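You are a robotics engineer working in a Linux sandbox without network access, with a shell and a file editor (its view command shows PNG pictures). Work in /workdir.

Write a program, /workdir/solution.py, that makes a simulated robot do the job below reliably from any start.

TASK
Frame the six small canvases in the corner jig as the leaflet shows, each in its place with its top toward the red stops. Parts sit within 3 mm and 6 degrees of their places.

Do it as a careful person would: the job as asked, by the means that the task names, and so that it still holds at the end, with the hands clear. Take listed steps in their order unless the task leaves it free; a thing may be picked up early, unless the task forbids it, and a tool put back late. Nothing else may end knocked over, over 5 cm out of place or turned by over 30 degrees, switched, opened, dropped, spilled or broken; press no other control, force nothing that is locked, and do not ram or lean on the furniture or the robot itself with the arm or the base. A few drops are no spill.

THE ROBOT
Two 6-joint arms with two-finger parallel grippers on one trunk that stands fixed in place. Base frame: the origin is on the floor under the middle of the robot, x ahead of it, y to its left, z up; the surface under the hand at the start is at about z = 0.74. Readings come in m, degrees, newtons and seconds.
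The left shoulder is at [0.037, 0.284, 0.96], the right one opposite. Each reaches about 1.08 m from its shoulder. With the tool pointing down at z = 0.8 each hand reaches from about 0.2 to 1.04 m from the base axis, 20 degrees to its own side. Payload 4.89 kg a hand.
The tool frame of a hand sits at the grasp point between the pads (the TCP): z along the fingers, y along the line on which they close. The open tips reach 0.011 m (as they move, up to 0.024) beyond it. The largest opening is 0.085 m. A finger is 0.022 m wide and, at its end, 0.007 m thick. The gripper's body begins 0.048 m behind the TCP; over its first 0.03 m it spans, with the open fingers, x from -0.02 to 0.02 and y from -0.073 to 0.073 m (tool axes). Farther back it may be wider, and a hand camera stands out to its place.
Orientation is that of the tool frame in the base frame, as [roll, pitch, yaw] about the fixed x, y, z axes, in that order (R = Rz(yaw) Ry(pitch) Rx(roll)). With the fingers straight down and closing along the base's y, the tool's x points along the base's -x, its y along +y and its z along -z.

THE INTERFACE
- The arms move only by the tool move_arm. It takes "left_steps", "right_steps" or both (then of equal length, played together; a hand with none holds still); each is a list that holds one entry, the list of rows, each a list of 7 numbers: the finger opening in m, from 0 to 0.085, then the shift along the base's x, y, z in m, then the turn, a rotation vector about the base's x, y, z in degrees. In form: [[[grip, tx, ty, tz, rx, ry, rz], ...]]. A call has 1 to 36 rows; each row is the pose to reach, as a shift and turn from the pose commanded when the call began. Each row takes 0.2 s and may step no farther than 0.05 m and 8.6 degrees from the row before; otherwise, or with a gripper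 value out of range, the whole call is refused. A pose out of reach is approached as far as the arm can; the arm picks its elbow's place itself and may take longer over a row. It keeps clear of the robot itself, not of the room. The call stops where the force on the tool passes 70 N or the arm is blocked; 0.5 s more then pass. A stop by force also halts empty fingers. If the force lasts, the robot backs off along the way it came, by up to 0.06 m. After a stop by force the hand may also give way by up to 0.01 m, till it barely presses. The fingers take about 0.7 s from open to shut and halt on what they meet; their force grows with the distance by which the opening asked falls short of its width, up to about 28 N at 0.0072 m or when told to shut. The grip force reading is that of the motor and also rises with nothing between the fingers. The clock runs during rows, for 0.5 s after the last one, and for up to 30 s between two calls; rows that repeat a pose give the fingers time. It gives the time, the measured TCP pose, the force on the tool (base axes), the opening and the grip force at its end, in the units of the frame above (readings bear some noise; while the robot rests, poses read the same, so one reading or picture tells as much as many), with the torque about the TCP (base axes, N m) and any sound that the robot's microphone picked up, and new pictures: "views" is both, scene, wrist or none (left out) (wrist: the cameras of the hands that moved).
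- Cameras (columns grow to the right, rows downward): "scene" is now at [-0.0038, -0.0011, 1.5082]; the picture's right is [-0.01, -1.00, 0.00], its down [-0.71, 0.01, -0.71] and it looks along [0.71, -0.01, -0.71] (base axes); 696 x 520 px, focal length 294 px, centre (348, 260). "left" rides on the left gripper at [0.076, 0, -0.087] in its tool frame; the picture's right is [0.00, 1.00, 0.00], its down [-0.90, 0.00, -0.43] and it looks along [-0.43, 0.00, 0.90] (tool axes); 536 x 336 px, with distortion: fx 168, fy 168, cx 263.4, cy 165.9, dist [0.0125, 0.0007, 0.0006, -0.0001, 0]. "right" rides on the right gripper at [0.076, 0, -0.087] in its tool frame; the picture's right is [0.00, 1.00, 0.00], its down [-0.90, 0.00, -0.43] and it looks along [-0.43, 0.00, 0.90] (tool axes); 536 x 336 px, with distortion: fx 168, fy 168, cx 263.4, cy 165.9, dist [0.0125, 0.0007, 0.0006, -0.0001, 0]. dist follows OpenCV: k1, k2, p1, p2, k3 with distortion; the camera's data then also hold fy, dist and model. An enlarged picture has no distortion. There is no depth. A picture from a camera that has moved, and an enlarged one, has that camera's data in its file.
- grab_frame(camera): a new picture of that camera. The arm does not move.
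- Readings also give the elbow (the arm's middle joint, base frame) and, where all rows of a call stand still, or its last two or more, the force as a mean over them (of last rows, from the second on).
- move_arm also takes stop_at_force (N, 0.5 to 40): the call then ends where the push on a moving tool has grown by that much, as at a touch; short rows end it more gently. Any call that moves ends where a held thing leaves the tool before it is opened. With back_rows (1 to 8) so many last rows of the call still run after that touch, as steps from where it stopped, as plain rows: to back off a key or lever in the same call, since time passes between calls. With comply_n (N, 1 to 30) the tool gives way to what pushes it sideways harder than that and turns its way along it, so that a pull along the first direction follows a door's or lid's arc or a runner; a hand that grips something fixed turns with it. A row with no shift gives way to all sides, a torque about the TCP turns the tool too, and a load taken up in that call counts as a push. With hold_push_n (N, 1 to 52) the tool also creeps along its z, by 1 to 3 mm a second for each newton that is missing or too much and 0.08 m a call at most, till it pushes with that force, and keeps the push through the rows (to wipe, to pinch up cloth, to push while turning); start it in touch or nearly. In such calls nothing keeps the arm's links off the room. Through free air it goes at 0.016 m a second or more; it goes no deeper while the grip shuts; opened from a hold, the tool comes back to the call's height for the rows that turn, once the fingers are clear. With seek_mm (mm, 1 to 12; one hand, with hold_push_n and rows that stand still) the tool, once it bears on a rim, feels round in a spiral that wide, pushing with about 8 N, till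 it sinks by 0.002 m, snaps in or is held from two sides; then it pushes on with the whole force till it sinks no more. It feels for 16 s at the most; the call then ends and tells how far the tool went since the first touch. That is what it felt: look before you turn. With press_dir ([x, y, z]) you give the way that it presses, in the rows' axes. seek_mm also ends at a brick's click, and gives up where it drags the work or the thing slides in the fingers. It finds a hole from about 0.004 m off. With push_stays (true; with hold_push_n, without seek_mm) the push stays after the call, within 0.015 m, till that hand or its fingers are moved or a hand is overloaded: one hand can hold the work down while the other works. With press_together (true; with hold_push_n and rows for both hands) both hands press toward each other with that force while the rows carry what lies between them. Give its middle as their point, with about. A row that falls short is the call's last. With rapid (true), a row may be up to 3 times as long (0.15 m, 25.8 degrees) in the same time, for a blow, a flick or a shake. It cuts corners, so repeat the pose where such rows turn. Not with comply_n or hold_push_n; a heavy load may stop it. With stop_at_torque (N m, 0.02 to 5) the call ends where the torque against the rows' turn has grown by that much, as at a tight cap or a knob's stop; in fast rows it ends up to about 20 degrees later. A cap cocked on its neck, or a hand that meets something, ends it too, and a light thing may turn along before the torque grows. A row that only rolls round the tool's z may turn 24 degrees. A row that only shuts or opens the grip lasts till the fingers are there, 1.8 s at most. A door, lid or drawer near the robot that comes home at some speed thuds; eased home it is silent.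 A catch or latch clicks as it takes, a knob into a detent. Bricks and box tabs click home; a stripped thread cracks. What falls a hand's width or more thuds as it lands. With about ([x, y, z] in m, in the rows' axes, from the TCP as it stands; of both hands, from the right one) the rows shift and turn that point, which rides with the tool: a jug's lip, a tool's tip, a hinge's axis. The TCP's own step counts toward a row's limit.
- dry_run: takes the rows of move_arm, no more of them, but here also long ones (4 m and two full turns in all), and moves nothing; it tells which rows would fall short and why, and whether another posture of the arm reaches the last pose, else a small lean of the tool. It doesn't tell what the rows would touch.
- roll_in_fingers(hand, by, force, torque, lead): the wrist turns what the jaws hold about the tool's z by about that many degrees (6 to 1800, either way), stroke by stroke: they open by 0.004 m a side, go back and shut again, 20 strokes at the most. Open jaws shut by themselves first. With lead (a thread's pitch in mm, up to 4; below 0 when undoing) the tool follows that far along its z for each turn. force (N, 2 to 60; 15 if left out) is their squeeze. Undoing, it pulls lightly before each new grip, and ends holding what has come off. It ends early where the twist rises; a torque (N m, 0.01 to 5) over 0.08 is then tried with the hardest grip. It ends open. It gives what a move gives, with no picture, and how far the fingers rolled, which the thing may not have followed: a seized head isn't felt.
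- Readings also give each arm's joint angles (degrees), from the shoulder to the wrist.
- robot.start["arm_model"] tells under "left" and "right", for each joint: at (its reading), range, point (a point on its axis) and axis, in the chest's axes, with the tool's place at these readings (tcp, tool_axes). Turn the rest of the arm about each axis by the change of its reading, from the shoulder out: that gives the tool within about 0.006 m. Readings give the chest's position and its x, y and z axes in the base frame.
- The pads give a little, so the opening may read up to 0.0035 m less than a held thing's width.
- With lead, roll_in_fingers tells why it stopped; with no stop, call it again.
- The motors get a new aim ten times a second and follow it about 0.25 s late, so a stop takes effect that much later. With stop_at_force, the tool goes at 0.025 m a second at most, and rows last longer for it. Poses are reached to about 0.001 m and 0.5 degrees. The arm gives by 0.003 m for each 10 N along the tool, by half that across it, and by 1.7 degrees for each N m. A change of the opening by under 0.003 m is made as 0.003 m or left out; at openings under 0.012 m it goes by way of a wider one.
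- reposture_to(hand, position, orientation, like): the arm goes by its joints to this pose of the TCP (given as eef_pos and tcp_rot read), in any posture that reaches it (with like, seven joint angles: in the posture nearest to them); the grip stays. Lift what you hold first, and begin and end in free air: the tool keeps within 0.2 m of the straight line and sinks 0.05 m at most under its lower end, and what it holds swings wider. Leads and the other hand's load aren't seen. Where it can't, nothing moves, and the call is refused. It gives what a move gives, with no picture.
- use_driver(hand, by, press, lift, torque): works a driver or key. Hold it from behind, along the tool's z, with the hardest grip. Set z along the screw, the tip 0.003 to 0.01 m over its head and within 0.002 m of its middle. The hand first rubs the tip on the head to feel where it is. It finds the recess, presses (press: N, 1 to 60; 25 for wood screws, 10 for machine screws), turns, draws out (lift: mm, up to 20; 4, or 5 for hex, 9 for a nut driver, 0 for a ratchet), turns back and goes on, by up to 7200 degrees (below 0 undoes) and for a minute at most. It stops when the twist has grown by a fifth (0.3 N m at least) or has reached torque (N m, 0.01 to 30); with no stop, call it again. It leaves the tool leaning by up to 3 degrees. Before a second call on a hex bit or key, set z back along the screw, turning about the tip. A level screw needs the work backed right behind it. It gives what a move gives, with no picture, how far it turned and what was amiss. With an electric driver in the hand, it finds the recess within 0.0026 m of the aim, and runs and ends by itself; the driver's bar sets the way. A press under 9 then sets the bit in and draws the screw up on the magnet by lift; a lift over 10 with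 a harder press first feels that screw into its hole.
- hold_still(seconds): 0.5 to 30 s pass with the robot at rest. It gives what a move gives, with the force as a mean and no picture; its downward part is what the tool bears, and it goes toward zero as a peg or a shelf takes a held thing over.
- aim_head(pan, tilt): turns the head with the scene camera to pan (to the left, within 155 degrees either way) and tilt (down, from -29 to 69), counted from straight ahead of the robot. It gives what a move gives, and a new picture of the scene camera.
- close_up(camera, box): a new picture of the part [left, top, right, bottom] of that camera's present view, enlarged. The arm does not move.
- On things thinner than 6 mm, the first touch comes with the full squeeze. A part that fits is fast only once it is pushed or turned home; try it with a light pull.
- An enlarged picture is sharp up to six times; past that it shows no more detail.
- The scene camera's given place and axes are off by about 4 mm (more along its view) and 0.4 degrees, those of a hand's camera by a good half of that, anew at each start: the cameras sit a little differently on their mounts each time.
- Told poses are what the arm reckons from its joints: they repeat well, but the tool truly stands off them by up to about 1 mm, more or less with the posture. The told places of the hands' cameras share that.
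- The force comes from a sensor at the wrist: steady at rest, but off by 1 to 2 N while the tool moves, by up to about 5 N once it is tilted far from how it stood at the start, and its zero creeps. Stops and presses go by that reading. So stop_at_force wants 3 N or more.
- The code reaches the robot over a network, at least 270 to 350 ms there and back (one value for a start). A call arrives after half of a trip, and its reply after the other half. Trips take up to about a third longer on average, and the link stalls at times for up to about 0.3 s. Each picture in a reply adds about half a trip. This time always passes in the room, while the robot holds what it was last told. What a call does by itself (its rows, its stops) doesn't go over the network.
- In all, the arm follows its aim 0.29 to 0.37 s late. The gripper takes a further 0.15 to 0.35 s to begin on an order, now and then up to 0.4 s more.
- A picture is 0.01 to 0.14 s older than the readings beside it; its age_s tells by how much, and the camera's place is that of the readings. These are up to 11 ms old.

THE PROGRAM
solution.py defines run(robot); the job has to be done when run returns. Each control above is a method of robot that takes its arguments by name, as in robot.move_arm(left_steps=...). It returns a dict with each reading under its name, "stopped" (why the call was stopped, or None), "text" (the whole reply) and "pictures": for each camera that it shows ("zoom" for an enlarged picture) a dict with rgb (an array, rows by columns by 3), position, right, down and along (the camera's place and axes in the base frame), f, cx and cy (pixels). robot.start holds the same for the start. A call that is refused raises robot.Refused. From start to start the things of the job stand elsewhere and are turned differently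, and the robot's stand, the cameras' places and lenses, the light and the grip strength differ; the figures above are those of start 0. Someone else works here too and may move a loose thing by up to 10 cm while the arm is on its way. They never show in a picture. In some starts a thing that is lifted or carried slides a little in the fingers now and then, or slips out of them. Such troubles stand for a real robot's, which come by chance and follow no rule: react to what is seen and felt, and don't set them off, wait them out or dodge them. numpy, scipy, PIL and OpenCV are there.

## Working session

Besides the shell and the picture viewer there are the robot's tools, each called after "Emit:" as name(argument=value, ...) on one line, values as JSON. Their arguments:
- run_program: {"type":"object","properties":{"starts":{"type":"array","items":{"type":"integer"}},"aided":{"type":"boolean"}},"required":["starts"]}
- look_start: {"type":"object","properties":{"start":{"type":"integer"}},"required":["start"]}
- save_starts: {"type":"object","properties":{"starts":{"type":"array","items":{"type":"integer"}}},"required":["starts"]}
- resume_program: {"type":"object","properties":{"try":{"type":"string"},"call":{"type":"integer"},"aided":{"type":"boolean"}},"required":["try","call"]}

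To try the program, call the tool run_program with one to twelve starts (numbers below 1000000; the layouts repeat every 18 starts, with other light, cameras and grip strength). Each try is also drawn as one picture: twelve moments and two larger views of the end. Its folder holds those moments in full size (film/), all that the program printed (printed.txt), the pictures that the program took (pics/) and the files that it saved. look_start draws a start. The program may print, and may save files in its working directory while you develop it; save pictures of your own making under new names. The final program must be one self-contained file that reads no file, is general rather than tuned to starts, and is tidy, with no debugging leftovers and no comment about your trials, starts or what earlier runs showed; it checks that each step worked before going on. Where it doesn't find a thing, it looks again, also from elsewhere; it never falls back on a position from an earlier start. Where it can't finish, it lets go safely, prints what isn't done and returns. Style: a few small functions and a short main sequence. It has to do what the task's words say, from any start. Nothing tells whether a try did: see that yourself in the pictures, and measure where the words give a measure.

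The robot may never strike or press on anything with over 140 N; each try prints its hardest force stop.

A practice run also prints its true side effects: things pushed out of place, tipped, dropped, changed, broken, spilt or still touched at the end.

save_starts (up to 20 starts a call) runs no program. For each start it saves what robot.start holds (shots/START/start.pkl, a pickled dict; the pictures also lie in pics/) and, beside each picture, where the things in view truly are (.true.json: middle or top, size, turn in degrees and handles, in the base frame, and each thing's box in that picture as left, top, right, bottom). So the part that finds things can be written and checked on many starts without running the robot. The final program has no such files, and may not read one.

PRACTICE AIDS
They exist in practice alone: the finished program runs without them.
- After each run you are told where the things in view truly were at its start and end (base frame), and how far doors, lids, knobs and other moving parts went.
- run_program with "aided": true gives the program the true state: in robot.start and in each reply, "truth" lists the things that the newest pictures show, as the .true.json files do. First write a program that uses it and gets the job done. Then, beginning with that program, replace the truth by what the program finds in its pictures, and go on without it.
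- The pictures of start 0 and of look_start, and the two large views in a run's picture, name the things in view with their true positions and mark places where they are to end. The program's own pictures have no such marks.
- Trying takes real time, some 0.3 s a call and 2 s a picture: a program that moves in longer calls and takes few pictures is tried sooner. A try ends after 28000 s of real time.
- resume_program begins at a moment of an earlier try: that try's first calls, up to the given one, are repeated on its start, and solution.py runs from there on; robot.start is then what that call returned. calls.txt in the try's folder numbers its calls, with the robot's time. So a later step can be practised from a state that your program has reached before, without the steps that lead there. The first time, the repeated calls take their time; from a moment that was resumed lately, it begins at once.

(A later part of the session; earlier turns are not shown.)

```bash
cd /workdir/dev; sed -n 1,22p ../runs/042_start72/printed.txt | cut -c1-220; cat dbg.py; cat x_seed.py x_s1.py
```

```text
   fit1 calibrate 0.60 [-0.7 0.3 -0.2|-0.1 -0.0 0.2] f360
   fit2 check_hand_camera 0.64 [6.0 2.0 -1.1|0.0 0.0 0.2] f222
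   fit3 calibrate 0.63 [-1.6 2.4 2.4|0.0 0.0 -0.1] f358
   fit4 check_hand_camera 0.64 [-0.1 -1.1 0.8|0.0 0.0 -0.3] f227
   fit5 calibrate 0.56 [-5.4 -1.0 -0.7|-0.1 0.2 -0.0] f1050
   fit6 set_up 0.79 [13.8 2.1 0.0|0.0 0.0 -1.6] f337
   fit7 inspect 0.81 [0.5 -0.0 0.2|0.0 0.0 0.1] f237
   fit8 sits 0.72 [-0.6 -0.4 0.5|0.0 0.0 -1.2] f844
   fit9 sits 0.73 [-0.7 -0.9 1.3|0.1 0.1 -1.3] f844
   fit10 sits 0.64 [-0.3 0.5 0.8|0.0 0.0 -0.0] f844
   fit11 sits 0.64 [-0.4 1.1 1.7|-0.2 -0.1 -0.1] f844
   fit12 sits 0.77 [0.3 0.3 0.5|0.0 0.0 0.2] f605
   fit13 sits 0.76 [0.2 -0.1 1.2|-0.2 0.2 0.3] f605
   stock 8 missing ['bow tie key'] 0.06
   fit14 STRAY bow tie key 0.35 at [0.856, -0.297, 0.758] around [0.77, -0.11] truth [0.836, -0.192, 0.756] off [  18. -104.   10.] yaw -135.0/104 tilt 180/16
   fit15 STRAY bow tie key 0.28 at [0.816, -0.067, 0.756] around [0.78, -0.06] truth [0.836, -0.018, 0.756] off [-13. -49.   4.] yaw 134.0/90 tilt 0/63
   fit16 STRAY bow tie key 0.61 at [0.762, -0.24, 0.761] around [0.78, -0.21] truth [0.756, -0.232, 0.761] off [ 2. -1. -1.] yaw 146.0/-46 tilt 90/100
   fit17 look_again 0.78 [-0.1 -0.7 1.7|1.6 -11.0 -5.0] f665
   fit18 look_again 0.70 [0.0 1.3 -0.2|-0.1 -0.0 0.0] f665
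   fit19 STRAY bow tie key 0.33 at [0.573, -0.017, 0.751] around [0.63, -0.06] truth [0.695, -0.018, 0.756] off [-130.    1.   -4.] yaw -135.0/-150 tilt 0/79
   fit20 STRAY bow tie key 0.38 at [0.933, 0.015, 0.756] around [0.93, -0.06] truth [0.836, -0.018, 0.756] off [97. 33.  7.] yaw 134.0/94 tilt 0/0
   fit21 look_again 0.32 [2.4 -4.9 1.4|-9.7 -6.7 -13.6] f716

# ================= debug hooks
import pickle, sys, time, traceback, random
np.set_printoptions(suppress=True, precision=2, linewidth=200)
DBG={'n':0,'t':0,'views':[],'truth':{}}
def _fmt(T):
    e=untwist(T); return '[%.1f %.1f %.1f|%.1f %.1f %.1f]'%(*(e[:3]*1000),*(e[3:]/DEG))
class Spy:
    def __init__(s,r): s.r=r; s.start=r.start; s.Refused=r.Refused; s.calls=0; s.fix()
    def fix(s):
        if 'left' not in (s.start.get('pictures') or {}):
            s.start=dict(s.r.hold_still(seconds=1)); s.start['pictures']={c:s.r.grab_frame(camera=c)['pictures'][c] for c in('left','right')}
    def __getattr__(s,name):
        def f(**k):
            if DBG['t']-s.start['t']>DBG.get('cap',2600) and name!='aim_head': raise RuntimeError('time cap')
            r=getattr(s.r,name)(**k); s.calls+=1; DBG['reply']=r; DBG['t']=r.get('t',DBG['t'])
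            if r.get('truth') and r.get('pictures'): DBG['last']=r['truth']
            if name=='move_arm' and (r['stopped'] or 'stop_at_force' in k or 'hold_push_n' in k):
                side='left' if 'left_steps' in k else 'right'
                print('   #%d'%s.calls,'SEEK' if 'seek_mm' in k else 'guard',k.get('stop_at_force'),'z %.4f'%r[side+'_eef_pos'][2],r[side+'_force'],str(r['stopped']).split(':',1)[-1][:40] if r['stopped'] else '', [l[-70:] for l in r['text'].split('\n') if 'sound' in l.lower() or 'heard' in l.lower() or 'first touch' in l] or '')
            return r
        return f
_fit=fit
def _draw(view,shape,at,blockers=()):
    DBG['n']+=1
    img=(np.clip(view.rgb/255.*1.2,0,1)**.8*255).astype(np.uint8).copy()
    k=2 if img.shape[1]<700 else 1
    img=cv2.resize(img,None,fx=k,fy=k,interpolation=cv2.INTER_CUBIC)
    p=apply(at,shape.points); p=p[view.shows(p,[(shape,at),*blockers])]
    for x,y in (view.project(p)+.5)*k-.5: cv2.circle(img,(int(x*8+.5),int(y*8+.5)),7,(0,255,0),-1,cv2.LINE_AA,3)
    cv2.imwrite('fit%03d.jpg'%DBG['n'],img[:,:,::-1],[cv2.IMWRITE_JPEG_QUALITY,80])
def fit(view,shape,guess,span,blockers=(),pivot=np.eye(4)):
    at,sc=_fit(view,shape,guess,span,blockers,pivot)
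    F=sys._getframe(1); names=[]
    while F and len(names)<4: names.append(F.f_code.co_name); F=F.f_back
    who=next(n for n in names if n not in('measure','fit_level') and n[0]!='<'); who='look_again' if who=='settle' else who
    if who not in('find_parts','find_stray','find_jig','credence','ends_score'):
        _draw(view,shape,at,blockers); print('   fit%d'%DBG['n'],who,'%.2f'%sc,_fmt(inv(guess)@at),'f%d'%view.f)
    return at,sc
def _truth_near(at,kind):
    T=[t for t in DBG.get('last') or [] if 'centre' in t and kind.name.split()[0] in t['name'] and kind.name.split()[-1] in t['name']]
    if not T: return ''
    c=apply(at,(kind.shape.corners.min(0)+kind.shape.corners.max(0))/2); t=min(T,key=lambda t:np.linalg.norm(c-t['centre']))
    return 'truth %s off %s yaw %s/%d tilt %s/%d'%(t['centre'],((c-t['centre'])*1000).round(),t['yaw'],yaw_of(at),t.get('tilt'),tilt_of(at))
_stray=find_stray
def find_stray(view,kind,around,cr):
    t0=time.process_time(); at,sc=_stray(view,kind,around,cr); _draw(view,kind.shape,at)
    print('   fit%d STRAY'%DBG['n'],kind.name,'%.2f'%sc,'at',at[:3,3].round(3).tolist(),'around',around[:2].round(2).tolist(),_truth_near(at,kind))
    K={id(k.shape):k.name for k in (LONG_BAR,SHORT_BAR,KEY,BATTEN,CANVAS,JIG)}; b=DBG['bench']
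    if len(DBG['views'])<40: DBG['views'].append(dict(n=DBG['n'],kind=kind.name,rgb=view.rgb,camera=view.camera,f=view.f,centre=view.centre,tool=view.blockers[0][1],leaflet=b.leaflet,solids=[(K[id(s)],a) for s,a in b.solids(pose(*around),reach=.4)],around=around,truth=DBG.get('last')))
    return at,sc
_enter=enter
def enter(bench,view,parts):
    _enter(bench,view,parts)
    if len(parts)==1 and sys._getframe(1).f_code.co_name!='survey': p=parts[0]; print('   ENTER',p.motif or p.kind.name,'in' if p in bench.parts else 'REJECTED','seat' if p.seat else '','level' if p.is_level else 'leaning',_truth_near(p.at,p.kind))
    else: print('   stock',len(parts),'missing',[k.name for k in bench.missing()],min([round(float(p.top_evidence),2) for p in parts if p.motif and p.motif!='zebra'],default=''))
_ends=ends_score
def ends_score(view,bar,at):
    s=_ends(view,bar,at)
    if sys._getframe(1).f_code.co_name=='is_off_lengthwise': print('   ends %.2f'%s,sys._getframe(2).f_code.co_name)
    return s
_top=read_top
def read_top(view,part):
    r=_top(view,part)
    if r and sys._getframe(1).f_code.co_name!='enter': print('   TURNED',part.motif,part.top_evidence)
    return r
_inspect=inspect
def inspect(bench):
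    was=[(p,p.seat) for p in bench.parts if p.seat]; _inspect(bench)
    for p,s in was:
        if not p.seat: print('   UNSEATED',s.name)
_bi=Bench.__init__
def _bi2(s,r): _bi(s,r); DBG['bench']=s
Bench.__init__=_bi2
_next=next_move
def next_move(bench):
    DBG['bench']=bench; t0=time.process_time(); m=_next(bench)
    print('t%d #%d'%(DBG['t'],bench.robot.calls),m.part.motif or m.part.kind.name,m.arm.side,'from',m.part.at[:2,3].round(3).tolist(),'w',m.hold.grip.width,'lean',round(np.arcsin(m.hold.tool[2,0])/DEG),'skew',m.hold.skew,'cant',round(np.arcsin(m.hold.tool[2,1])/DEG),'to',(inv(bench.jig)@m.goal)[:2,3].round(3).tolist(),'' if m.seat else 'STAGE','' if m.part.stands_on_table else 'PERCHED')
    return m
_jaws=Arm.set_jaws
def _sj(self,o):
    was=self.opening; r=_jaws(self,o)
    if o<was and self.load: print('   jaws %.1f asked %.1f F %.1f'%(self.opening*1000,self.asked*1000,DBG['reply'][self.side+'_grip_force']))
    return r
Arm.set_jaws=_sj
def _si(self,*a): Exception.__init__(self,*a); print('   SETBACK',*a)
Setback.__init__=_si
def verdict(spy):
    b=DBG['bench']
    if b.jig is None: return
    T=[t for t in spy.aim_head(pan=-4,tilt=46)['truth'] if 'size' in t and 'turn' not in t and any(w in t['name'] for w in('bar','key','batten','canvas'))]
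    T=list({(t['name'],tuple(t['centre'])):t for t in T}.values()); bad=[]; worst=0
    for s in SEATS:
        g=b.jig@s.at; c=g[:3,3].copy(); c[2]={LONG_BAR:.761,SHORT_BAR:.761,KEY:.7563,BATTEN:.765}.get(s.kind) or dict(dandelion=.776,ladybird=.776,knot=.775).get(s.motif,.773)
        C=[t for t in T if (s.motif or s.kind.name.split()[0]) in t['name']]
        t=min(C,key=lambda t:np.linalg.norm(c-t['centre'])) if C else None
        d=np.linalg.norm((c-t['centre'])[:2]) if t else 9
        per=180 if len(s.goals(b.jig))>1 else 360; dy=abs((t['yaw']-yaw_of(g)+per/2)%per-per/2) if t else 0
        if s.kind in(LONG_BAR,SHORT_BAR) and t: dy=abs((t['yaw']-yaw_of(g))%360-180)
        if d>.003 or dy>4 or not -.002<t['centre'][2]-c[2]<.002: bad.append((s.name,t and t['centre'],t and t['yaw']))
        else: worst=max(worst,d)
    print('VERDICT','OK' if not bad else bad[:4],'worst %.1f'%(worst*1000))
_run=run
def run(robot):
    spy=Spy(robot)
    try: _run(spy)
    except Exception: DBG['crash']=1; traceback.print_exc(limit=-4,file=sys.stdout)
    finally:
        if DBG.get('last'): verdict(spy)
        pickle.dump(DBG['views'],open('views.pkl','wb'))
        if DBG['bench'].jig is not None:
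            b=DBG['bench']; pickle.dump((b.low,b.high,b.jig,b.leaflet,[(p.kind.name,p.at,p.motif,SEATS.index(p.seat) if p.seat else None) for p in b.parts],[a.tool for a in b.arms]),open('bench.pkl','wb'))
            print('JIG',b.jig[:3,3].round(4).tolist(),round(yaw_of(b.jig),2),'t',DBG['t'],'cpu',round(time.process_time()))
        if 'crash' not in DBG: print(' '*2600+'.')

_su=set_up
def set_up(bench):
    _su(bench)
    for i in SEED:
        s=SEATS[i]; bench.parts.append(Part(s.kind,s.goals(bench.jig)[0],s,s.motif,1.0))
DBG['cap']=700
SEED=[0,1,2,3,4,5,6]
```

```bash
cd /workdir/dev; cat p4_plan.py
```

```text
# ---------------------------------------------------------------- planning

@dataclass(eq=False)
class Part:
    """For a canvas, top_evidence adds up how clearly the pictures have shown that its pose has the top right."""
    kind: Kind
    at: np.ndarray
    seat: Seat = None
    motif: str = None
    top_evidence: float = 0.0

    @property
    def is_level(self):
        return angle_between(self.at, levelled(self.at)) < 2

    @property
    def stands_on_table(self):
        return abs(self.at[2, 3] - TABLE_Z) < 0.006 and tilt_of(self.at) < 2

    @property
    def is_tipped(self):
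        return self.kind in (KEY, *BARS) and tilt_of(self.at) > 60

    def lies_as(self, goal):
        """Whether each corner is where that pose has it."""
        offsets = apply(self.at, self.kind.shape.corners) - apply(goal, self.kind.shape.corners)
        aside, up = np.linalg.norm(offsets[:, :2], axis=1), offsets[:, 2]
        return aside.max() < 3 * MM and up.max() < 3.5 * MM and up.mean() > -5 * MM


class Bench:
    """What is known of the table: its corners, the jig, the leaflet and the parts. It also keeps the tool
    poses of moves that failed, and the poses at which a part seemed to lie but could not be taken."""

    def __init__(self, robot):
        self.robot, self.arms = robot, [Arm(robot, "left"), Arm(robot, "right")]
        self.head = self.low = self.high = self.jig = self.leaflet = self.relief = None
        self.parts, self.misses, self.mistaken, self.last_place = [], [], [], None

    def solids(self, near, *but, reach=0.25):
        things = [(JIG.shape, self.jig)] + [(part.kind.shape, part.at) for part in self.parts if part not in but]
        return [(shape, at) for shape, at in things if distance(at, near) < reach]

    def is_late(self):
        return max(arm.clock for arm in self.arms) > TIME_LIMIT

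    def doubts(self, at):
        return sum(distance(at, mistake) < 0.008 for mistake in self.mistaken)

    def in_seat(self, seat):
        return next((part for part in self.parts if part.seat is seat), None)

    def empty(self, seats):
        return [seat for seat in seats if not self.in_seat(seat)]

    def loose(self):
        return [part for part in self.parts if not part.seat]

    def missing(self):
        """The kinds of which parts are yet to be found, one entry for each."""
        return list((Counter(seat.kind for seat in SEATS) - Counter(part.kind for part in self.parts)).elements())


def relief_of(bench):
    """The heights of the bare table and of the leaflet, with a margin round it, for each square millimetre."""
    xs, ys = [np.arange(low - BORDER, high + BORDER, MM) for low, high in zip(bench.low, bench.high)]
    behind, aside, _ = np.moveaxis(apply(inv(bench.leaflet), plane(xs, ys, TABLE_Z)), 2, 0)
    leaflet = (np.abs(aside) < 0.222) * (behind < 0.19) * np.clip(1.73 * (behind + 0.012), 0, 0.27)
    return np.float32(TABLE_Z + leaflet)


def hand_points(opening):
    return np.vstack([gripper_shape(round(opening, 3)).points, WRIST.points])


class Obstacles:
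    """A map of heights over the table, and the walls behind it and to its right."""

    def __init__(self, bench, *but):
        self.bench, self.origin, heights = bench, bench.low - BORDER, np.zeros_like(bench.relief)
        solids = [(JIG.shape, bench.jig, 0)]
        solids += [(part.kind.hull, part.at, 0 if part.seat else 3) for part in bench.parts if part not in but]
        faces = [(apply(at, face), margin) for shape, at, margin in solids for face in shape.faces]
        for face, margin in sorted(faces, key=lambda f: f[0][:, 2].max()):
            outline = [np.int32(np.rint((face[:, :2] - self.origin)[:, ::-1] / MM))]
            cv2.fillPoly(heights, outline, face[:, 2].max())
            if margin:
                cv2.polylines(heights, outline, True, face[:, 2].max(), 2 * margin)
        self.heights = np.maximum(heights, bench.relief)

    def under(self, points):
        cells = np.clip(np.rint((points[:, :2] - self.origin) / MM), 0, np.array(self.heights.shape) - 1).astype(int)
        return self.heights[tuple(cells.T)]

    def headroom(self, points):
        """How far the points may sink before one of them meets something."""
        x, y, z = points.T
        if x.max() > self.bench.high[0] + 0.01 or y.min() < self.bench.low[1] - 0.01:
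            return -np.inf
        return np.min(z - self.under(points))

    def laid_down(self, kind, at):
        """The nearest pose in which a part lies level on what is under it."""
        points = apply(levelled(at), kind.shape.points)
        return raised(levelled(at), np.median(self.under(points)) - points[:, 2].min())

    def could_rest(self, kind, at):
        """Whether a part at this pose would lie on something, neither in the air nor sunk into it."""
        beside_leaflet = overlap(footprint(kind.shape, at), footprint(LEAFLET_SHADE, self.bench.leaflet)) < 0.3
        gap = self.headroom(apply(at, kind.shape.points))
        return at[0, 3] > self.bench.low[0] and beside_leaflet and -0.012 < gap < 0.006

    def allow(self, arm, tool, opening, room=1.5 * MM, load=np.zeros((0, 3))):
        """Whether the arm can take this pose with room to spare, with the load's points in its hand."""
        x, y, z = arm.wrist(tool[:3, 3], tool[:3, 2])[0] - [*self.bench.low, TABLE_Z]
        off_wall = np.interp(x, [0.02, 0.15], [0.072, 0.046])  # a door frame stands out by the table's front
        if not arm.reaches(tool) or y < off_wall or z < 0.1:
            return False
        return self.headroom(apply(tool, np.vstack([hand_points(opening), load]))) > room

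    def allow_descent(self, arm, tool, opening):
        misses = [miss for miss in self.bench.misses
                  if np.linalg.norm((tool - miss)[:2, 3]) < 0.008 and angle_between(tool, miss) < 10]
        return len(misses) < 2 and self.allow(arm, tool, opening) and arm.reaches(raised(tool, HOVER))


# A way to hold a part: the tool's pose in the part's frame as the jaws come down and once they have shut
# and set the part straight, their opening and skew as they come down, and whether it can be seated so.
Hold = namedtuple("Hold", "grip tool shut opening skew seats cost")
# A part's next move: to its seat or, without one, to a spot from where it can be put in.
Move = namedtuple("Move", "part arm hold goal seat cost")


def tool_on(grip, yaw, lean, cant, height):
    """The tool's pose in the part's frame, with the lowest corner of the tips at that height."""
    tool, tip = tool_pose((0, 0, 0), yaw, lean) @ turn(x=cant), tip_reach(grip.width * MM) / MM
    corners = [np.c_[rectangle(x, grip.width / 2 + 8), np.full(4, tip - z)] for x, z in ((7.7, 0), (11, 3.2))]
    lowest = apply(tool, np.vstack(corners))[:, 2].min()
    middle = apply(tool, [-np.clip(lean / 6, -6, 6), 0, tip - 3])
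    return pose(*np.array([-middle[0], grip.y - middle[1], height - lowest]) * MM) @ tool


@functools.lru_cache(maxsize=None)
def holds_for(kind):
    """All ways to hold a kind of part, the surest first."""
    holds, leans = [], range(-kind.most_lean, kind.most_lean + 1, 3)
    for rank, grip in enumerate(kind.grips):
        slants = [(0, grip.highest - grip.lowest), (0, 0)] + [(side * cant, 0) for cant in grip.cants for side in (1, -1)]
        for skew in range(-grip.skew, grip.skew + 1, 10):
            along, across, z = apply(inv(pose(0, grip.y * MM, 0, grip.yaw + skew)), kind.shape.points).T / MM
            width = 2 * np.abs(across[(np.abs(along) < 15) & (np.abs(across) < 45) & (z > grip.lowest)]).max()
            for flip, lean, (cant, higher) in itertools.product((0, 180), leans, set(slants)):
                seats = bool(grip.height) and not (lean or skew or cant or higher)
                height = grip.height if seats else grip.lowest + higher
                cost = rank + abs(lean) / 10 + abs(skew) / (15 if kind is KEY else 5) + 2 * higher + abs(cant)
                tools = [tool_on(grip, grip.yaw + skew + flip, lean, angle, height) for angle in (cant, 0)]
                opening = min(width + 9 + max(0, abs(cant) - 20), 85) * MM
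                holds.append(Hold(grip, *tools, opening, skew, seats, cost))
    return sorted(holds, key=lambda hold: hold.cost)


def key_box(at):
    """The box that a tipped key fills, and the key's pose in it."""
    return min(TIPPED_KEYS, key=lambda tipped: tilt_of(at @ inv(tipped[1])))


def holds_as_it_lies(part):
    if not part.is_tipped:
        return holds_for(part.kind)
    if part.kind is not KEY:
        return righting_holds(part.kind)
    box, in_box = key_box(part.at)
    return [hold._replace(tool=inv(in_box) @ hold.tool, shut=inv(in_box) @ hold.shut) for hold in holds_for(box)]


@functools.lru_cache(maxsize=None)
def righting_holds(kind):
    """Holds that serve both for a tipped part and when it is set up again: across an edge of a key,
    or on the flange of a bar that lies on its back."""
    if kind is KEY:
        grips, middle, leans = KEY.grips, KEY_MIDDLE, (45, 35, 55, 25, 65)
    else:
        grips, middle, leans = [kind.grips[0]._replace(width=9)], pose(0, -6 * MM, 4 * MM) @ turn(x=90), (4, 12, 20, 28)
    holds = []
    for lean, short, side, grip, flip in itertools.product(leans, (1, 3, 5), (1, -1), grips, (0, 180)):
        back = pose(z=-tip_reach(grip.width * MM) - short * MM)
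        tool = middle @ tool_pose((0, 0, 0), grip.yaw + flip, side * lean) @ back
        holds.append(Hold(grip, tool, tool, (grip.width + 9) * MM, 0, False, 0))
    return holds


def release_opening(hold):
    return (hold.grip.width + 4) * MM


def seating_moves(obstacles, part, seat):
    """The moves by which an upright hand could put the part in, wherever it lies now."""
    bench = obstacles.bench
    goals, holds = seat.goals(bench.jig), [hold for hold in holds_for(part.kind) if hold.seats]
    return [Move(part, arm, hold, goal, seat, hold.cost) for arm, hold, goal in itertools.product(bench.arms, holds, goals)
            if obstacles.allow_descent(arm, raised(goal, 0.018) @ hold.tool, release_opening(hold))]


def best_from(obstacles, at, moves):
    """The easiest of the moves that can begin with the part at this pose."""
    best = None
    for move in moves:
        if obstacles.allow_descent(move.arm, at @ move.hold.tool, move.hold.opening):
            rolls = np.array([move.arm.coordinates(place @ move.hold.tool)[6] for place in (at, move.goal)])
            cost = move.cost + np.ptp(rolls) / 200 + np.abs(rolls).max() / 400 + distance(at, move.goal)
            if not best or cost < best.cost:
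                best = move._replace(cost=cost)
    return best


def free_spots(obstacles, part):
    """Level poses on the bare table with room around them, the handiest first."""
    bench = obstacles.bench
    bare = np.uint8(obstacles.heights < TABLE_Z + MM)
    room = cv2.distanceTransform(bare, cv2.DIST_L2, 5) * MM
    outline, spots = part.kind.shape.corners * [1, 1, 0], []
    outline = np.vstack([outline, part.kind.shape.points[::4] * [1, 1, 0], [0, 0, 0]])
    for x, y, yaw in itertools.product(np.arange(bench.low[0] + 0.03, bench.jig[0, 3] + 0.12, 0.02),
                                       np.arange(bench.low[1] + 0.15, bench.jig[1, 3] + 0.42, 0.02), range(0, 360, 30)):
        spot = pose(x, y, TABLE_Z, yaw)
        points = apply(spot, outline)[:, :2]
        if np.all(points > bench.low + 0.02):
            least = room[tuple(np.int32((points - obstacles.origin) / MM).T)].min()
            if least > 0.006:
                way = sum(np.linalg.norm((spot - at)[:2, 3]) for at in (part.at, bench.jig))
                spots.append((way + abs(wrap(yaw - yaw_of(part.at))) / 2000 - 10 * min(least, 0.03), spot))
    return [spot for _, spot in sorted(spots, key=lambda s: s[0])]


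def reaching(obstacles, at, holds):
    """The arms and holds with which a part at this pose can be taken."""
    return ((arm, hold) for hold, arm in itertools.product(holds, obstacles.bench.arms)
            if obstacles.allow_descent(arm, at @ hold.tool, hold.opening))


def move_to_spot(obstacles, part, holds, spots):
    spots = list(itertools.islice(spots, 300))
    for arm, hold in reaching(obstacles, part.at, holds if spots else []):
        for spot in spots:
            if obstacles.allow_descent(arm, spot @ hold.shut, hold.opening):
                return Move(part, arm, hold, spot, None, hold.cost)
    return None


def staging_move(bench, part, seats, away_from=np.eye(4)):
    """A move that brings the part upright to a spot from where it can be put in."""
    obstacles = Obstacles(bench, part)
    onward = [move for seat in seats if seat.takes(part) for move in seating_moves(obstacles, part, seat)]
    spots = (spot for spot in free_spots(obstacles, part)
             if distance(spot, away_from) > 0.15 and best_from(obstacles, spot, onward))
    if not part.is_tipped:
        return move_to_spot(obstacles, part, holds_for(part.kind), spots)
    spots = spots if part.kind is KEY else (spot @ PROPPED for spot in spots)
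    return move_to_spot(obstacles, part, righting_holds(part.kind), spots)


def key_righting_moves(bench, part):
    """Moves that set a tipped key on either of its faces or, failing that, take it where there is room for it."""
    upright = np.eye(3)[np.abs(part.at[2, :2]).argmax()]
    for _ in range(2):
        part.at = part.at @ KEY_MIDDLE @ turn(*180 * upright) @ inv(KEY_MIDDLE)
        yield staging_move(bench, part, bench.empty(SEATS))
    obstacles = Obstacles(bench, part)
    spots = (spot @ key_box(part.at)[1] for spot in free_spots(obstacles, part))
    roomy = (spot for spot in spots
             if distance(spot, part.at) > 0.02 and any(reaching(obstacles, spot, righting_holds(KEY)[:8])))
    yield move_to_spot(obstacles, part, holds_as_it_lies(part), roomy)


def shared_out(bench, seats):
    """Shares the loose parts out among the seats: (part, seat, direct move or None), the easiest first."""
    parts = [part for part in bench.loose() if any(seat.takes(part) for seat in seats)]
    maps, moves = [Obstacles(bench, part) for part in parts], {}
    costs = np.full((len(parts), len(seats)), 1000.0)
    for (i, part), (j, seat) in itertools.product(enumerate(parts), enumerate(seats)):
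        if seat.takes(part):
            move = moves[i, j] = best_from(maps[i], part.at, seating_moves(maps[i], part, seat))
            costs[i, j] = move.cost if move else 20
    pairs = sorted(zip(*optimize.linear_sum_assignment(costs)), key=lambda pair: costs[pair])
    return [(parts[i], seats[j], moves[i, j]) for i, j in pairs if (i, j) in moves]


def possible_moves(bench, seats):
    """First what lies on other things is cleared, then the seats are filled, then what hems a part in is moved."""
    for part in sorted(bench.loose(), key=lambda part: -part.at[2, 3]):
        if part.is_tipped and part.kind is KEY:
            yield from key_righting_moves(bench, part)
        elif not part.stands_on_table:
            yield staging_move(bench, part, bench.empty(SEATS))
    shares = shared_out(bench, seats)
    for part, seat, move in shares:
        yield move or staging_move(bench, part, [seat])
    for (part, _, _), other in itertools.product(shares, bench.loose()):
        is_near = 0 < distance(other.at, part.at) < 0.2
        if is_near and any(reaching(Obstacles(bench, part, other), part.at, holds_as_it_lies(part))):
            yield staging_move(bench, other, bench.empty(SEATS), away_from=part.at)


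def next_move(bench):
    """If there is none, the parts that are due are doubted, and moves that failed are allowed again."""
    seats = next(filter(None, map(bench.empty, STEPS)))
    for move in filter(None, possible_moves(bench, seats)):
        return move
    bench.mistaken += [part.at for part in bench.loose() if any(seat.takes(part) for seat in seats)]
    bench.misses.clear()
    raise Setback(f"no {seats[0].name} was found within reach")


def low_ways(bench, arm, goal):
    """Level ways to the goal, straight or round the leaflet; the lowest and shortest first."""
    def detours(tool):
        x, y, *rest = arm.coordinates(tool)
        x = min(x, bench.jig[0, 3] - 0.03)
        return [[]] + [[arm.tool_at(np.r_[x, aside, rest])] for aside in (max(y, bench.low[1] + 0.22), y)]

    ways = sorted(([arm.tool, *out, *into, goal] for out in detours(arm.tool) for into in detours(goal)), key=len)
    for heights in (np.arange(0.8, 0.87, 0.015), np.arange(0.88, 1.1, 0.04)):
        for way, height in itertools.product(ways, heights):
            yield [raised(tool, max(0, height - tool[2, 3])) for tool in way]


def winding_ways(arm, goal, is_free):
    """Ways that are found by growing a tree of random steps from either end."""
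    trees, random = ([[raised(arm.tool, 0.01)]], [[goal]]), np.random.default_rng()
    for tree in trees * 1000:
        branch = tree[int(len(tree) * random.random() ** 0.5)]
        step = random.normal([0, 0, 0.02, 0, 0, -0.05, 0], [0.05, 0.05, 0.03, 0.15, 0.15, 0, 25])
        station = arm.tool_at(arm.coordinates(branch[-1]) + step)
        if is_free([branch[-1], station]):
            tree.append(branch + [station])
            out, into = [min(side, key=lambda way: distance(way[-1], station)) for side in trees]
            if is_free([out[-1], into[-1]]):
                yield out + into[::-1]


def let_down(obstacles, tools, points):
    """The poses lowered as far as the things below allow, so that a part that slips does not fall far."""
    around = np.c_[circle(0.012, 0, 0)[::2], np.zeros(8)]
    spare = [min(obstacles.headroom(apply(tool, points) + aside) for aside in around) - CARRY for tool in tools]
    lowest = np.array([tool[2, 3] for tool in tools]) - np.maximum(spare, 0)
    steps_apart = np.abs(np.subtract.outer(*[np.arange(len(tools))] * 2))
    heights = np.max(lowest - 0.015 * np.maximum(steps_apart - 1, 0), axis=1)
    return [raised(tool, min(0, height - tool[2, 3])) for tool, height in zip(tools, heights)]


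def route(obstacles, arm, goal):
    """Stations to the goal, clear of the parts, the leaflet and the walls."""
    load = apply(arm.load.in_hand, arm.load.part.kind.shape.points[::3]) if arm.load else np.zeros((0, 3))

    def is_free(stations):
        return all(obstacles.allow(arm, tool, arm.opening, 0.012, load) for tool in arm.path(stations, 0.012))

    for way in itertools.chain(filter(is_free, low_ways(obstacles.bench, arm, goal)), winding_ways(arm, goal, is_free)):
        if arm.load:
            lower_way = let_down(obstacles, way[:1] + arm.path(way, 0.018), np.vstack([hand_points(arm.opening), load]))
            way = lower_way if is_free(lower_way) else way
        return way + [goal]
    raise Setback("no free way for the arm")
```

```bash
cd /workdir/dev; cat p2_vision.py
```

```text
# ---------------------------------------------------------------- pictures

def told_pose(picture):
    camera = pose(*picture["position"])
    camera[:3, :3] = Rotation.from_matrix(np.c_[picture["right"], picture["down"], picture["along"]]).as_matrix()
    return camera


class View:
    """A picture without distortion, and the pose of its camera."""

    def __init__(self, picture, camera):
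        self.camera, self.rgb, self.f = camera, picture["rgb"], picture["f"]
        self.centre = np.array([picture["cx"], picture["cy"]]) - 0.5
        self.size = np.array(self.rgb.shape[1::-1])
        self.tone = cv2.GaussianBlur(np.sqrt(self.rgb + np.float32(4)), (0, 0), 0.8)
        self.blockers, self.unexplained = [], np.ones(self.rgb.shape[:2], np.float32)

    def project(self, points):
        local = apply(inv(self.camera), points)
        return local[..., :2] / np.maximum(local[..., 2:], 1e-3) * self.f + self.centre

    def shows(self, points, blockers=()):
        pixels = self.project(points)
        seen = np.all((pixels > 2) & (pixels < self.size - 3), axis=1)
        for shape, at in [*blockers, *self.blockers]:
            if seen.any():
                back = inv(at)
                seen[seen] = ~shape.hides(apply(back, points[seen]), apply(back, self.camera[:3, 3]))
        return seen

    def tones_at(self, pixels):
        return cv2.remap(self.tone, np.float32(pixels), None, cv2.INTER_LINEAR, borderMode=cv2.BORDER_REPLICATE)

    def colours_at(self, points):
        return self.tones_at(self.project(points)[None])[0] ** 2

    def weights_at(self, pixels):
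        return cv2.remap(self.unexplained, np.float32(pixels), None, cv2.INTER_NEAREST)

    def explain(self, solids):
        """From now on, the edges of these solids count for nothing."""
        for shape, at in solids:
            seen = self.shows(apply(at, shape.points), solids)
            ends = shape.points[seen, None] + shape.tangents[seen, None] * [[-shape.spacing / 2], [shape.spacing / 2]]
            width = int(2 + 2 * MM * self.f / distance(at, self.camera))
            cv2.polylines(self.unexplained, list(np.int32(np.rint(self.project(apply(at, ends))))), False, 0, width)


def stitch(tiles):
    """Joins enlarged pictures that were taken from one place into one picture."""
    f = tiles[0]["f"]
    corners = [(np.array([[0, 0], t["rgb"].shape[1::-1]]) - [t["cx"], t["cy"]]) * f / t["f"] for t in tiles]
    low, high = np.min(corners, (0, 1)), np.max(corners, (0, 1))
    rgb = np.zeros((*np.int32(high - low)[::-1], 3), np.uint8)
    for tile, (corner, _) in zip(tiles, corners):
        scale = f / tile["f"]
        matrix = np.c_[np.eye(2) * scale, corner - low + (scale - 1) / 2]
        cv2.warpAffine(tile["rgb"], matrix, rgb.shape[1::-1], rgb, cv2.INTER_CUBIC, cv2.BORDER_TRANSPARENT)
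    return dict(tiles[0], rgb=rgb, cx=-low[0], cy=-low[1])


# ---------------------------------------------------------------- fitting a shape to a picture

def edge_samples(view, shape, at, pivot, blockers):
    """Pixels on the shape's visible edges, their normals, and how a twist moves them across."""
    points = apply(at, shape.points)
    seen = view.shows(points, [(shape, at), *blockers])
    points, tangents = points[seen], shape.tangents[seen] @ at[:3, :3].T
    pixels = view.project(points)
    normals = unit(view.project(points + tangents * 1e-4) - pixels)[:, ::-1] * [-1, 1]
    moved = [view.project(apply(pivot @ twist(step) @ inv(pivot), points)) for step in np.eye(6) * 1e-5]
    return pixels, normals, np.sum((np.array(moved) - pixels) * normals, 2).T / 1e-5


def edges_across(view, pixels, normals, reach):
    """Strength (0 to 1) and exact offset of the edges within reach of each pixel, at half-pixel steps."""
    offsets = np.arange(-2 * reach - 2, 2 * reach + 3) / 2
    lines = pixels[:, None] + normals[:, None] * offsets[:, None]
    tones = sum(view.tones_at(lines + normals[:, None, ::-1] * [-s, s]) for s in (-2.4, -0.8, 0.8, 2.4)) / 4
    slope = np.linalg.norm(tones[:, 2:] - tones[:, :-2], axis=2)
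    before, here, after = slope[:, :-2], slope[:, 1:-1], slope[:, 2:]
    strength = (here > before) * (here >= after) * here ** 2 / (here ** 2 + 0.4 ** 2) * view.weights_at(lines[:, 2:-2])
    return np.float32(strength), offsets[2:-2] + 0.25 * (before - after) / (before - 2 * here + after - 1e-6)


def search_step(view, pixels, normals, jacobian, basis):
    """Tries a grid of twists within the basis; gives the best, a narrower basis and the grid's pitch."""
    _, effects, axes = np.linalg.svd(jacobian @ basis / len(pixels) ** 0.5, full_matrices=False)
    basis, pitch = basis @ axes.T, 0.4
    while np.prod(2 * np.round(effects / pitch) + 1) > 3000:
        pitch *= 1.1
    grids = [np.arange(-n, n + 1) * pitch / (e + 1e-9) for e, n in zip(effects, np.round(effects / pitch))]
    trials = np.stack(np.meshgrid(*grids), -1).reshape(-1, len(grids))
    shifts = np.float32(trials) @ np.float32(jacobian @ basis).T
    reach = int(min(np.abs(shifts).max() + 3 * pitch + 2, 250))
    width = 2 * int(2 * pitch) + 3
    strength = cv2.blur(cv2.dilate(edges_across(view, pixels, normals, reach)[0], np.ones((1, width))), (width, 1))
    columns = np.clip(np.rint(2 * (shifts + reach)), 0, 4 * reach).astype(int)
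    scores = strength[np.arange(len(pixels)), columns].mean(1) - 0.005 * np.sum(trials ** 2, 1)
    return basis @ trials[scores.argmax()], basis * np.minimum(1, 3 * pitch / (effects + 1e-9)), pitch


def fit(view, shape, guess, span, blockers=(), pivot=np.eye(4)):
    """The pose within span of the guess at which the shape's edges lie on the picture's, and a score
    from 0 to 1. The span holds along and about the pivot, a frame fixed in the shape."""
    at, basis, pitch = guess, np.diag(span)[:, span > 0], np.inf
    for _ in range(8):
        pixels, normals, jacobian = edge_samples(view, shape, at, at @ pivot, blockers)
        if len(pixels) < 12:
            return guess, 0.0
        if pitch < 0.7:
            break
        step, basis, pitch = search_step(view, pixels, normals, jacobian, basis)
        at = at @ pivot @ twist(step) @ inv(pivot)
    strength, offsets = edges_across(view, pixels, normals, 4)
    moved = untwist(inv(guess @ pivot) @ at @ pivot) / (span + 1e-9) * (span > 0)
    jacobian, step, rows = jacobian * span, np.zeros(6), np.arange(len(pixels))
    for tolerance in (1.5, 1.0, 0.7, 0.7, 0.7):
        support = strength * np.exp(-0.5 * ((offsets - (jacobian @ step)[:, None]) / tolerance) ** 2)
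        best = support.argmax(1)
        weighted = jacobian.T * support[rows, best]
        step = np.linalg.solve(weighted @ jacobian + 4 * np.eye(6), weighted @ offsets[rows, best] - 4 * moved)
    return at @ pivot @ twist(step * span) @ inv(pivot), float(support.max(1).mean())


def likelier(likely, possible):
    """Of two fits, the one within the narrower leeway, unless the other is clearly better."""
    return possible if possible[1] > likely[1] + 0.05 else likely


def fit_level(view, shape, guess, span, blockers=()):
    """A fit whose span holds along and about the base's axes."""
    return fit(view, shape, guess, span, blockers, pivot=inv(guess) @ pose(*guess[:3, 3]))


# ---------------------------------------------------------------- finding things on the table

class Finder:
    """Slides a shape's level edges over a picture that is laid flat at the height of each."""
    CELL = 2 * MM

    def __init__(self, view, low, high):
        self.view, self.low, self.spectra = view, np.array(low), {}
        self.middle = (self.low + high) / 2
        self.size = [fft.next_fast_len(int(n)) for n in (high - self.low) / self.CELL]

    def spectrum(self, level):
        """Of the edges in a plane: complex numbers whose angle is twice that of the edge."""
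        if level not in self.spectra:
            xs, ys = [a + (np.arange(2 * n) - 0.5) * self.CELL / 2 for a, n in zip(self.low, self.size)]
            pixels = self.view.project(plane(xs, ys, level * self.CELL))
            along_x, along_y = np.gradient(self.view.tones_at(pixels), axis=(0, 1))
            field = np.sum((along_x + 1j * along_y) ** 2, 2) * self.view.weights_at(pixels)
            field = (field / (np.abs(field) + 0.3 ** 2)).reshape(self.size[0], 2, -1, 2).mean((1, 3))
            self.spectra[level] = fft.fft2(np.complex64(ndimage.gaussian_filter(field, 0.7)))
        return self.spectra[level]

    def scores(self, shape, at):
        eye = apply(inv(pose(*self.middle) @ at), self.view.camera[:3, 3])
        tangents = shape.tangents @ at[:3, :3].T
        seen = ~shape.hides(shape.points, eye) & (np.abs(tangents[:, 2]) < 0.3)
        cells = np.rint(apply(at, shape.points[seen]) / self.CELL).astype(int)
        edges, total = -(tangents[seen] @ [1, 1j, 0]) ** 2, 0
        for level in np.unique(cells[:, 2]):
            template, here = np.zeros(self.size, np.complex64), cells[:, 2] == level
            np.add.at(template, tuple((cells[here, :2] % self.size).T), edges[here])
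            total = total + self.spectrum(level) * fft.fft2(template).conj()
        return fft.ifft2(total).real / len(cells)

    def candidates(self, kind, resting):
        """The likely poses of a kind, best first; resting gives its height and lean."""
        radius = np.linalg.norm(kind.shape.corners[:, :2], axis=1).max()
        best, yaws = np.full(self.size, -1.0), np.zeros(self.size)
        for yaw in np.arange(0, 360 if 0 < tilt_of(resting) < 80 else kind.period, 0.005 / radius / DEG):
            scores = self.scores(kind.shape, pose(yaw=yaw) @ resting)
            yaws[scores > best] = yaw
            best = np.maximum(best, scores)
        cells = np.argwhere(best == ndimage.maximum_filter(best, 5))
        cells = cells[np.argsort(-best[tuple(cells.T)])[:1000]]
        return [pose(*(self.low + cell * self.CELL), 0, yaws[tuple(cell)]) @ resting for cell in cells]


def footprint(shape, at):
    return cv2.convexHull(np.float32(apply(at, shape.corners)[:, :2] / MM))


def overlap(outline, other):
    """The share of a footprint that another one covers."""
    return cv2.intersectConvexConvex(outline, other)[0] / cv2.contourArea(outline)


def find_table(view):
    """The corners (near right, far left) of the dark table top's part that the arms reach."""
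    xs, ys = np.arange(0.25, 1.35, 2 * MM), np.arange(-0.85, 0.6, 2 * MM)
    light = view.tones_at(view.project(plane(xs, ys, TABLE_Z))).sum(2)

    def rise(lines):
        return np.diff(np.percentile(lines, 25, axis=0))
    back = np.argmax(rise(light.T[ys > 0.2]) * (xs[1:] > 0.85))
    front = np.argmax(rise(light.T[ys > -0.45]) * (np.abs(xs[back] - xs[1:] - TABLE_DEPTH) < 0.04))
    right = np.argmin(rise(light[front + 10:back - 10]) * (ys[1:] < -0.4))
    return np.array([xs[front], ys[right]]) + MM, np.array([xs[back], ys[-1]]) + MM


def find_jig(view, low, high):
    guesses = Finder(view, low, high).candidates(JIG, pose(z=TABLE_Z + PLATE))[:2]
    at, score = max((fit(view, JIG.shape, guess, leeway(5, 5, rz=3)) for guess in guesses), key=lambda f: f[1])
    if score < 0.3:
        raise Setback("the jig is not seen")
    stops = np.array([[0.108, y, 0.012] for y in (-0.124, -0.1, 0.1, 0.124)])

    def redness(turned):
        colours = view.colours_at(apply(turned, stops))
        return np.median(colours[:, 0] / colours[:, 1])
    return max(at, at @ pose(yaw=180), key=redness)


def has_its_colour(view, kind, at):
    """All parts but the canvases are of wood, which is redder than it is blue."""
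    red, _, blue = np.median(view.colours_at(apply(at, kind.shape.points * [0.6, 0.6, 1])), axis=0)
    return kind is CANVAS or red > blue


def find_parts(view, finder, kinds, taken):
    """(kind, pose) for as many of the listed kinds as the picture shows outside the taken footprints."""
    found, taken, wanted = [], list(taken), list(kinds)

    def share_shown(kind, at):
        outline = footprint(kind.shape, at)
        is_free = all(overlap(outline, other) < 0.15 for other in taken)
        return is_free and has_its_colour(view, kind, at) and view.shows(apply(at, kind.shape.points[::3])).mean()

    for group, least in (([*BARS, BATTEN], 0.5), ([CANVAS], 0.46), ([BATTEN], 0.35), ([KEY], 0.46)):
        fits = []
        for kind in filter(wanted.count, group):
            guesses = (at for at in finder.candidates(kind, pose(z=TABLE_Z)) if share_shown(kind, at) > 0.5)
            for guess in itertools.islice(guesses, 25):
                at, score = fit(view, kind.shape, guess, leeway(6, 6, 3, rz=20 if kind is KEY else 5))
                fits.append((kind, at, score * share_shown(kind, at) ** 0.5))
        for kind, at, score in sorted(fits, key=lambda f: -f[2]):
            if score > least and kind in wanted and share_shown(kind, at):
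                found.append((kind, at))
                taken.append(footprint(kind.shape, at))
                wanted.remove(kind)
    return found


def resting_poses(kind):
    """Leans and heights at which a part may have come to rest on the table or on other things."""
    for tumble in ((0, 0), *kind.tumbles):
        leaning = turn(*tumble)
        for height in (0, 9, 17, 27, 38) if tilt_of(leaning) % 90 < 1 else (0, 9, 17):
            yield raised(leaning, TABLE_Z + height * MM - apply(leaning, kind.shape.corners)[:, 2].min())


def ends_score(view, bar, at):
    ends, crosswise = copy.copy(bar.shape), np.abs(bar.shape.tangents[:, 0]) < 0.9
    ends.points, ends.tangents = ends.points[crosswise], ends.tangents[crosswise]
    return fit(view, ends, at, leeway(0.2))[1]


def is_off_lengthwise(view, kind, at):
    """A bar's sides match a pose even if it has been pushed along them; its ends do not."""
    return kind in BARS and ends_score(view, kind, at) < 0.2


def credence(view, kind, at, score):
    """A fit's score. Any long edge is much like a bar's sides, and its dark wood may show few edges,
    so for a bar its ends and its colour count as well."""
    if kind not in BARS:
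        return score
    core = plane(np.arange(-60, 61, 8), np.array([-14, 5, 17]), 4).reshape(-1, 3) * MM
    red, green, blue = view.colours_at(apply(at, core)).T
    return (score * ends_score(view, kind, at)) ** 0.5 + 0.22 * np.mean((red > 1.45 * green) & (red > 2.5 * blue))


def find_stray(view, kind, around, could_rest):
    """The likeliest pose of a part near a point, however it has fallen, and its score."""
    def is_possible(at):
        return could_rest(kind, at) and view.shows(apply(at, kind.shape.points)).mean() > 0.7

    finder, fits = Finder(view, around[:2] - 0.2, around[:2] + 0.2), [(np.eye(4), 0.0)]
    for resting in resting_poses(kind):
        for guess in itertools.islice(filter(is_possible, finder.candidates(kind, resting)), 3):
            for lean in (0, 16):
                at, score = fit(view, kind.shape, guess, leeway(4, 4, 5, lean, lean, 8))
                if angle_between(at, guess) < 35 and is_possible(at):
                    fits.append((at, credence(view, kind, at, score)))
    return max(fits, key=lambda f: f[1])
```

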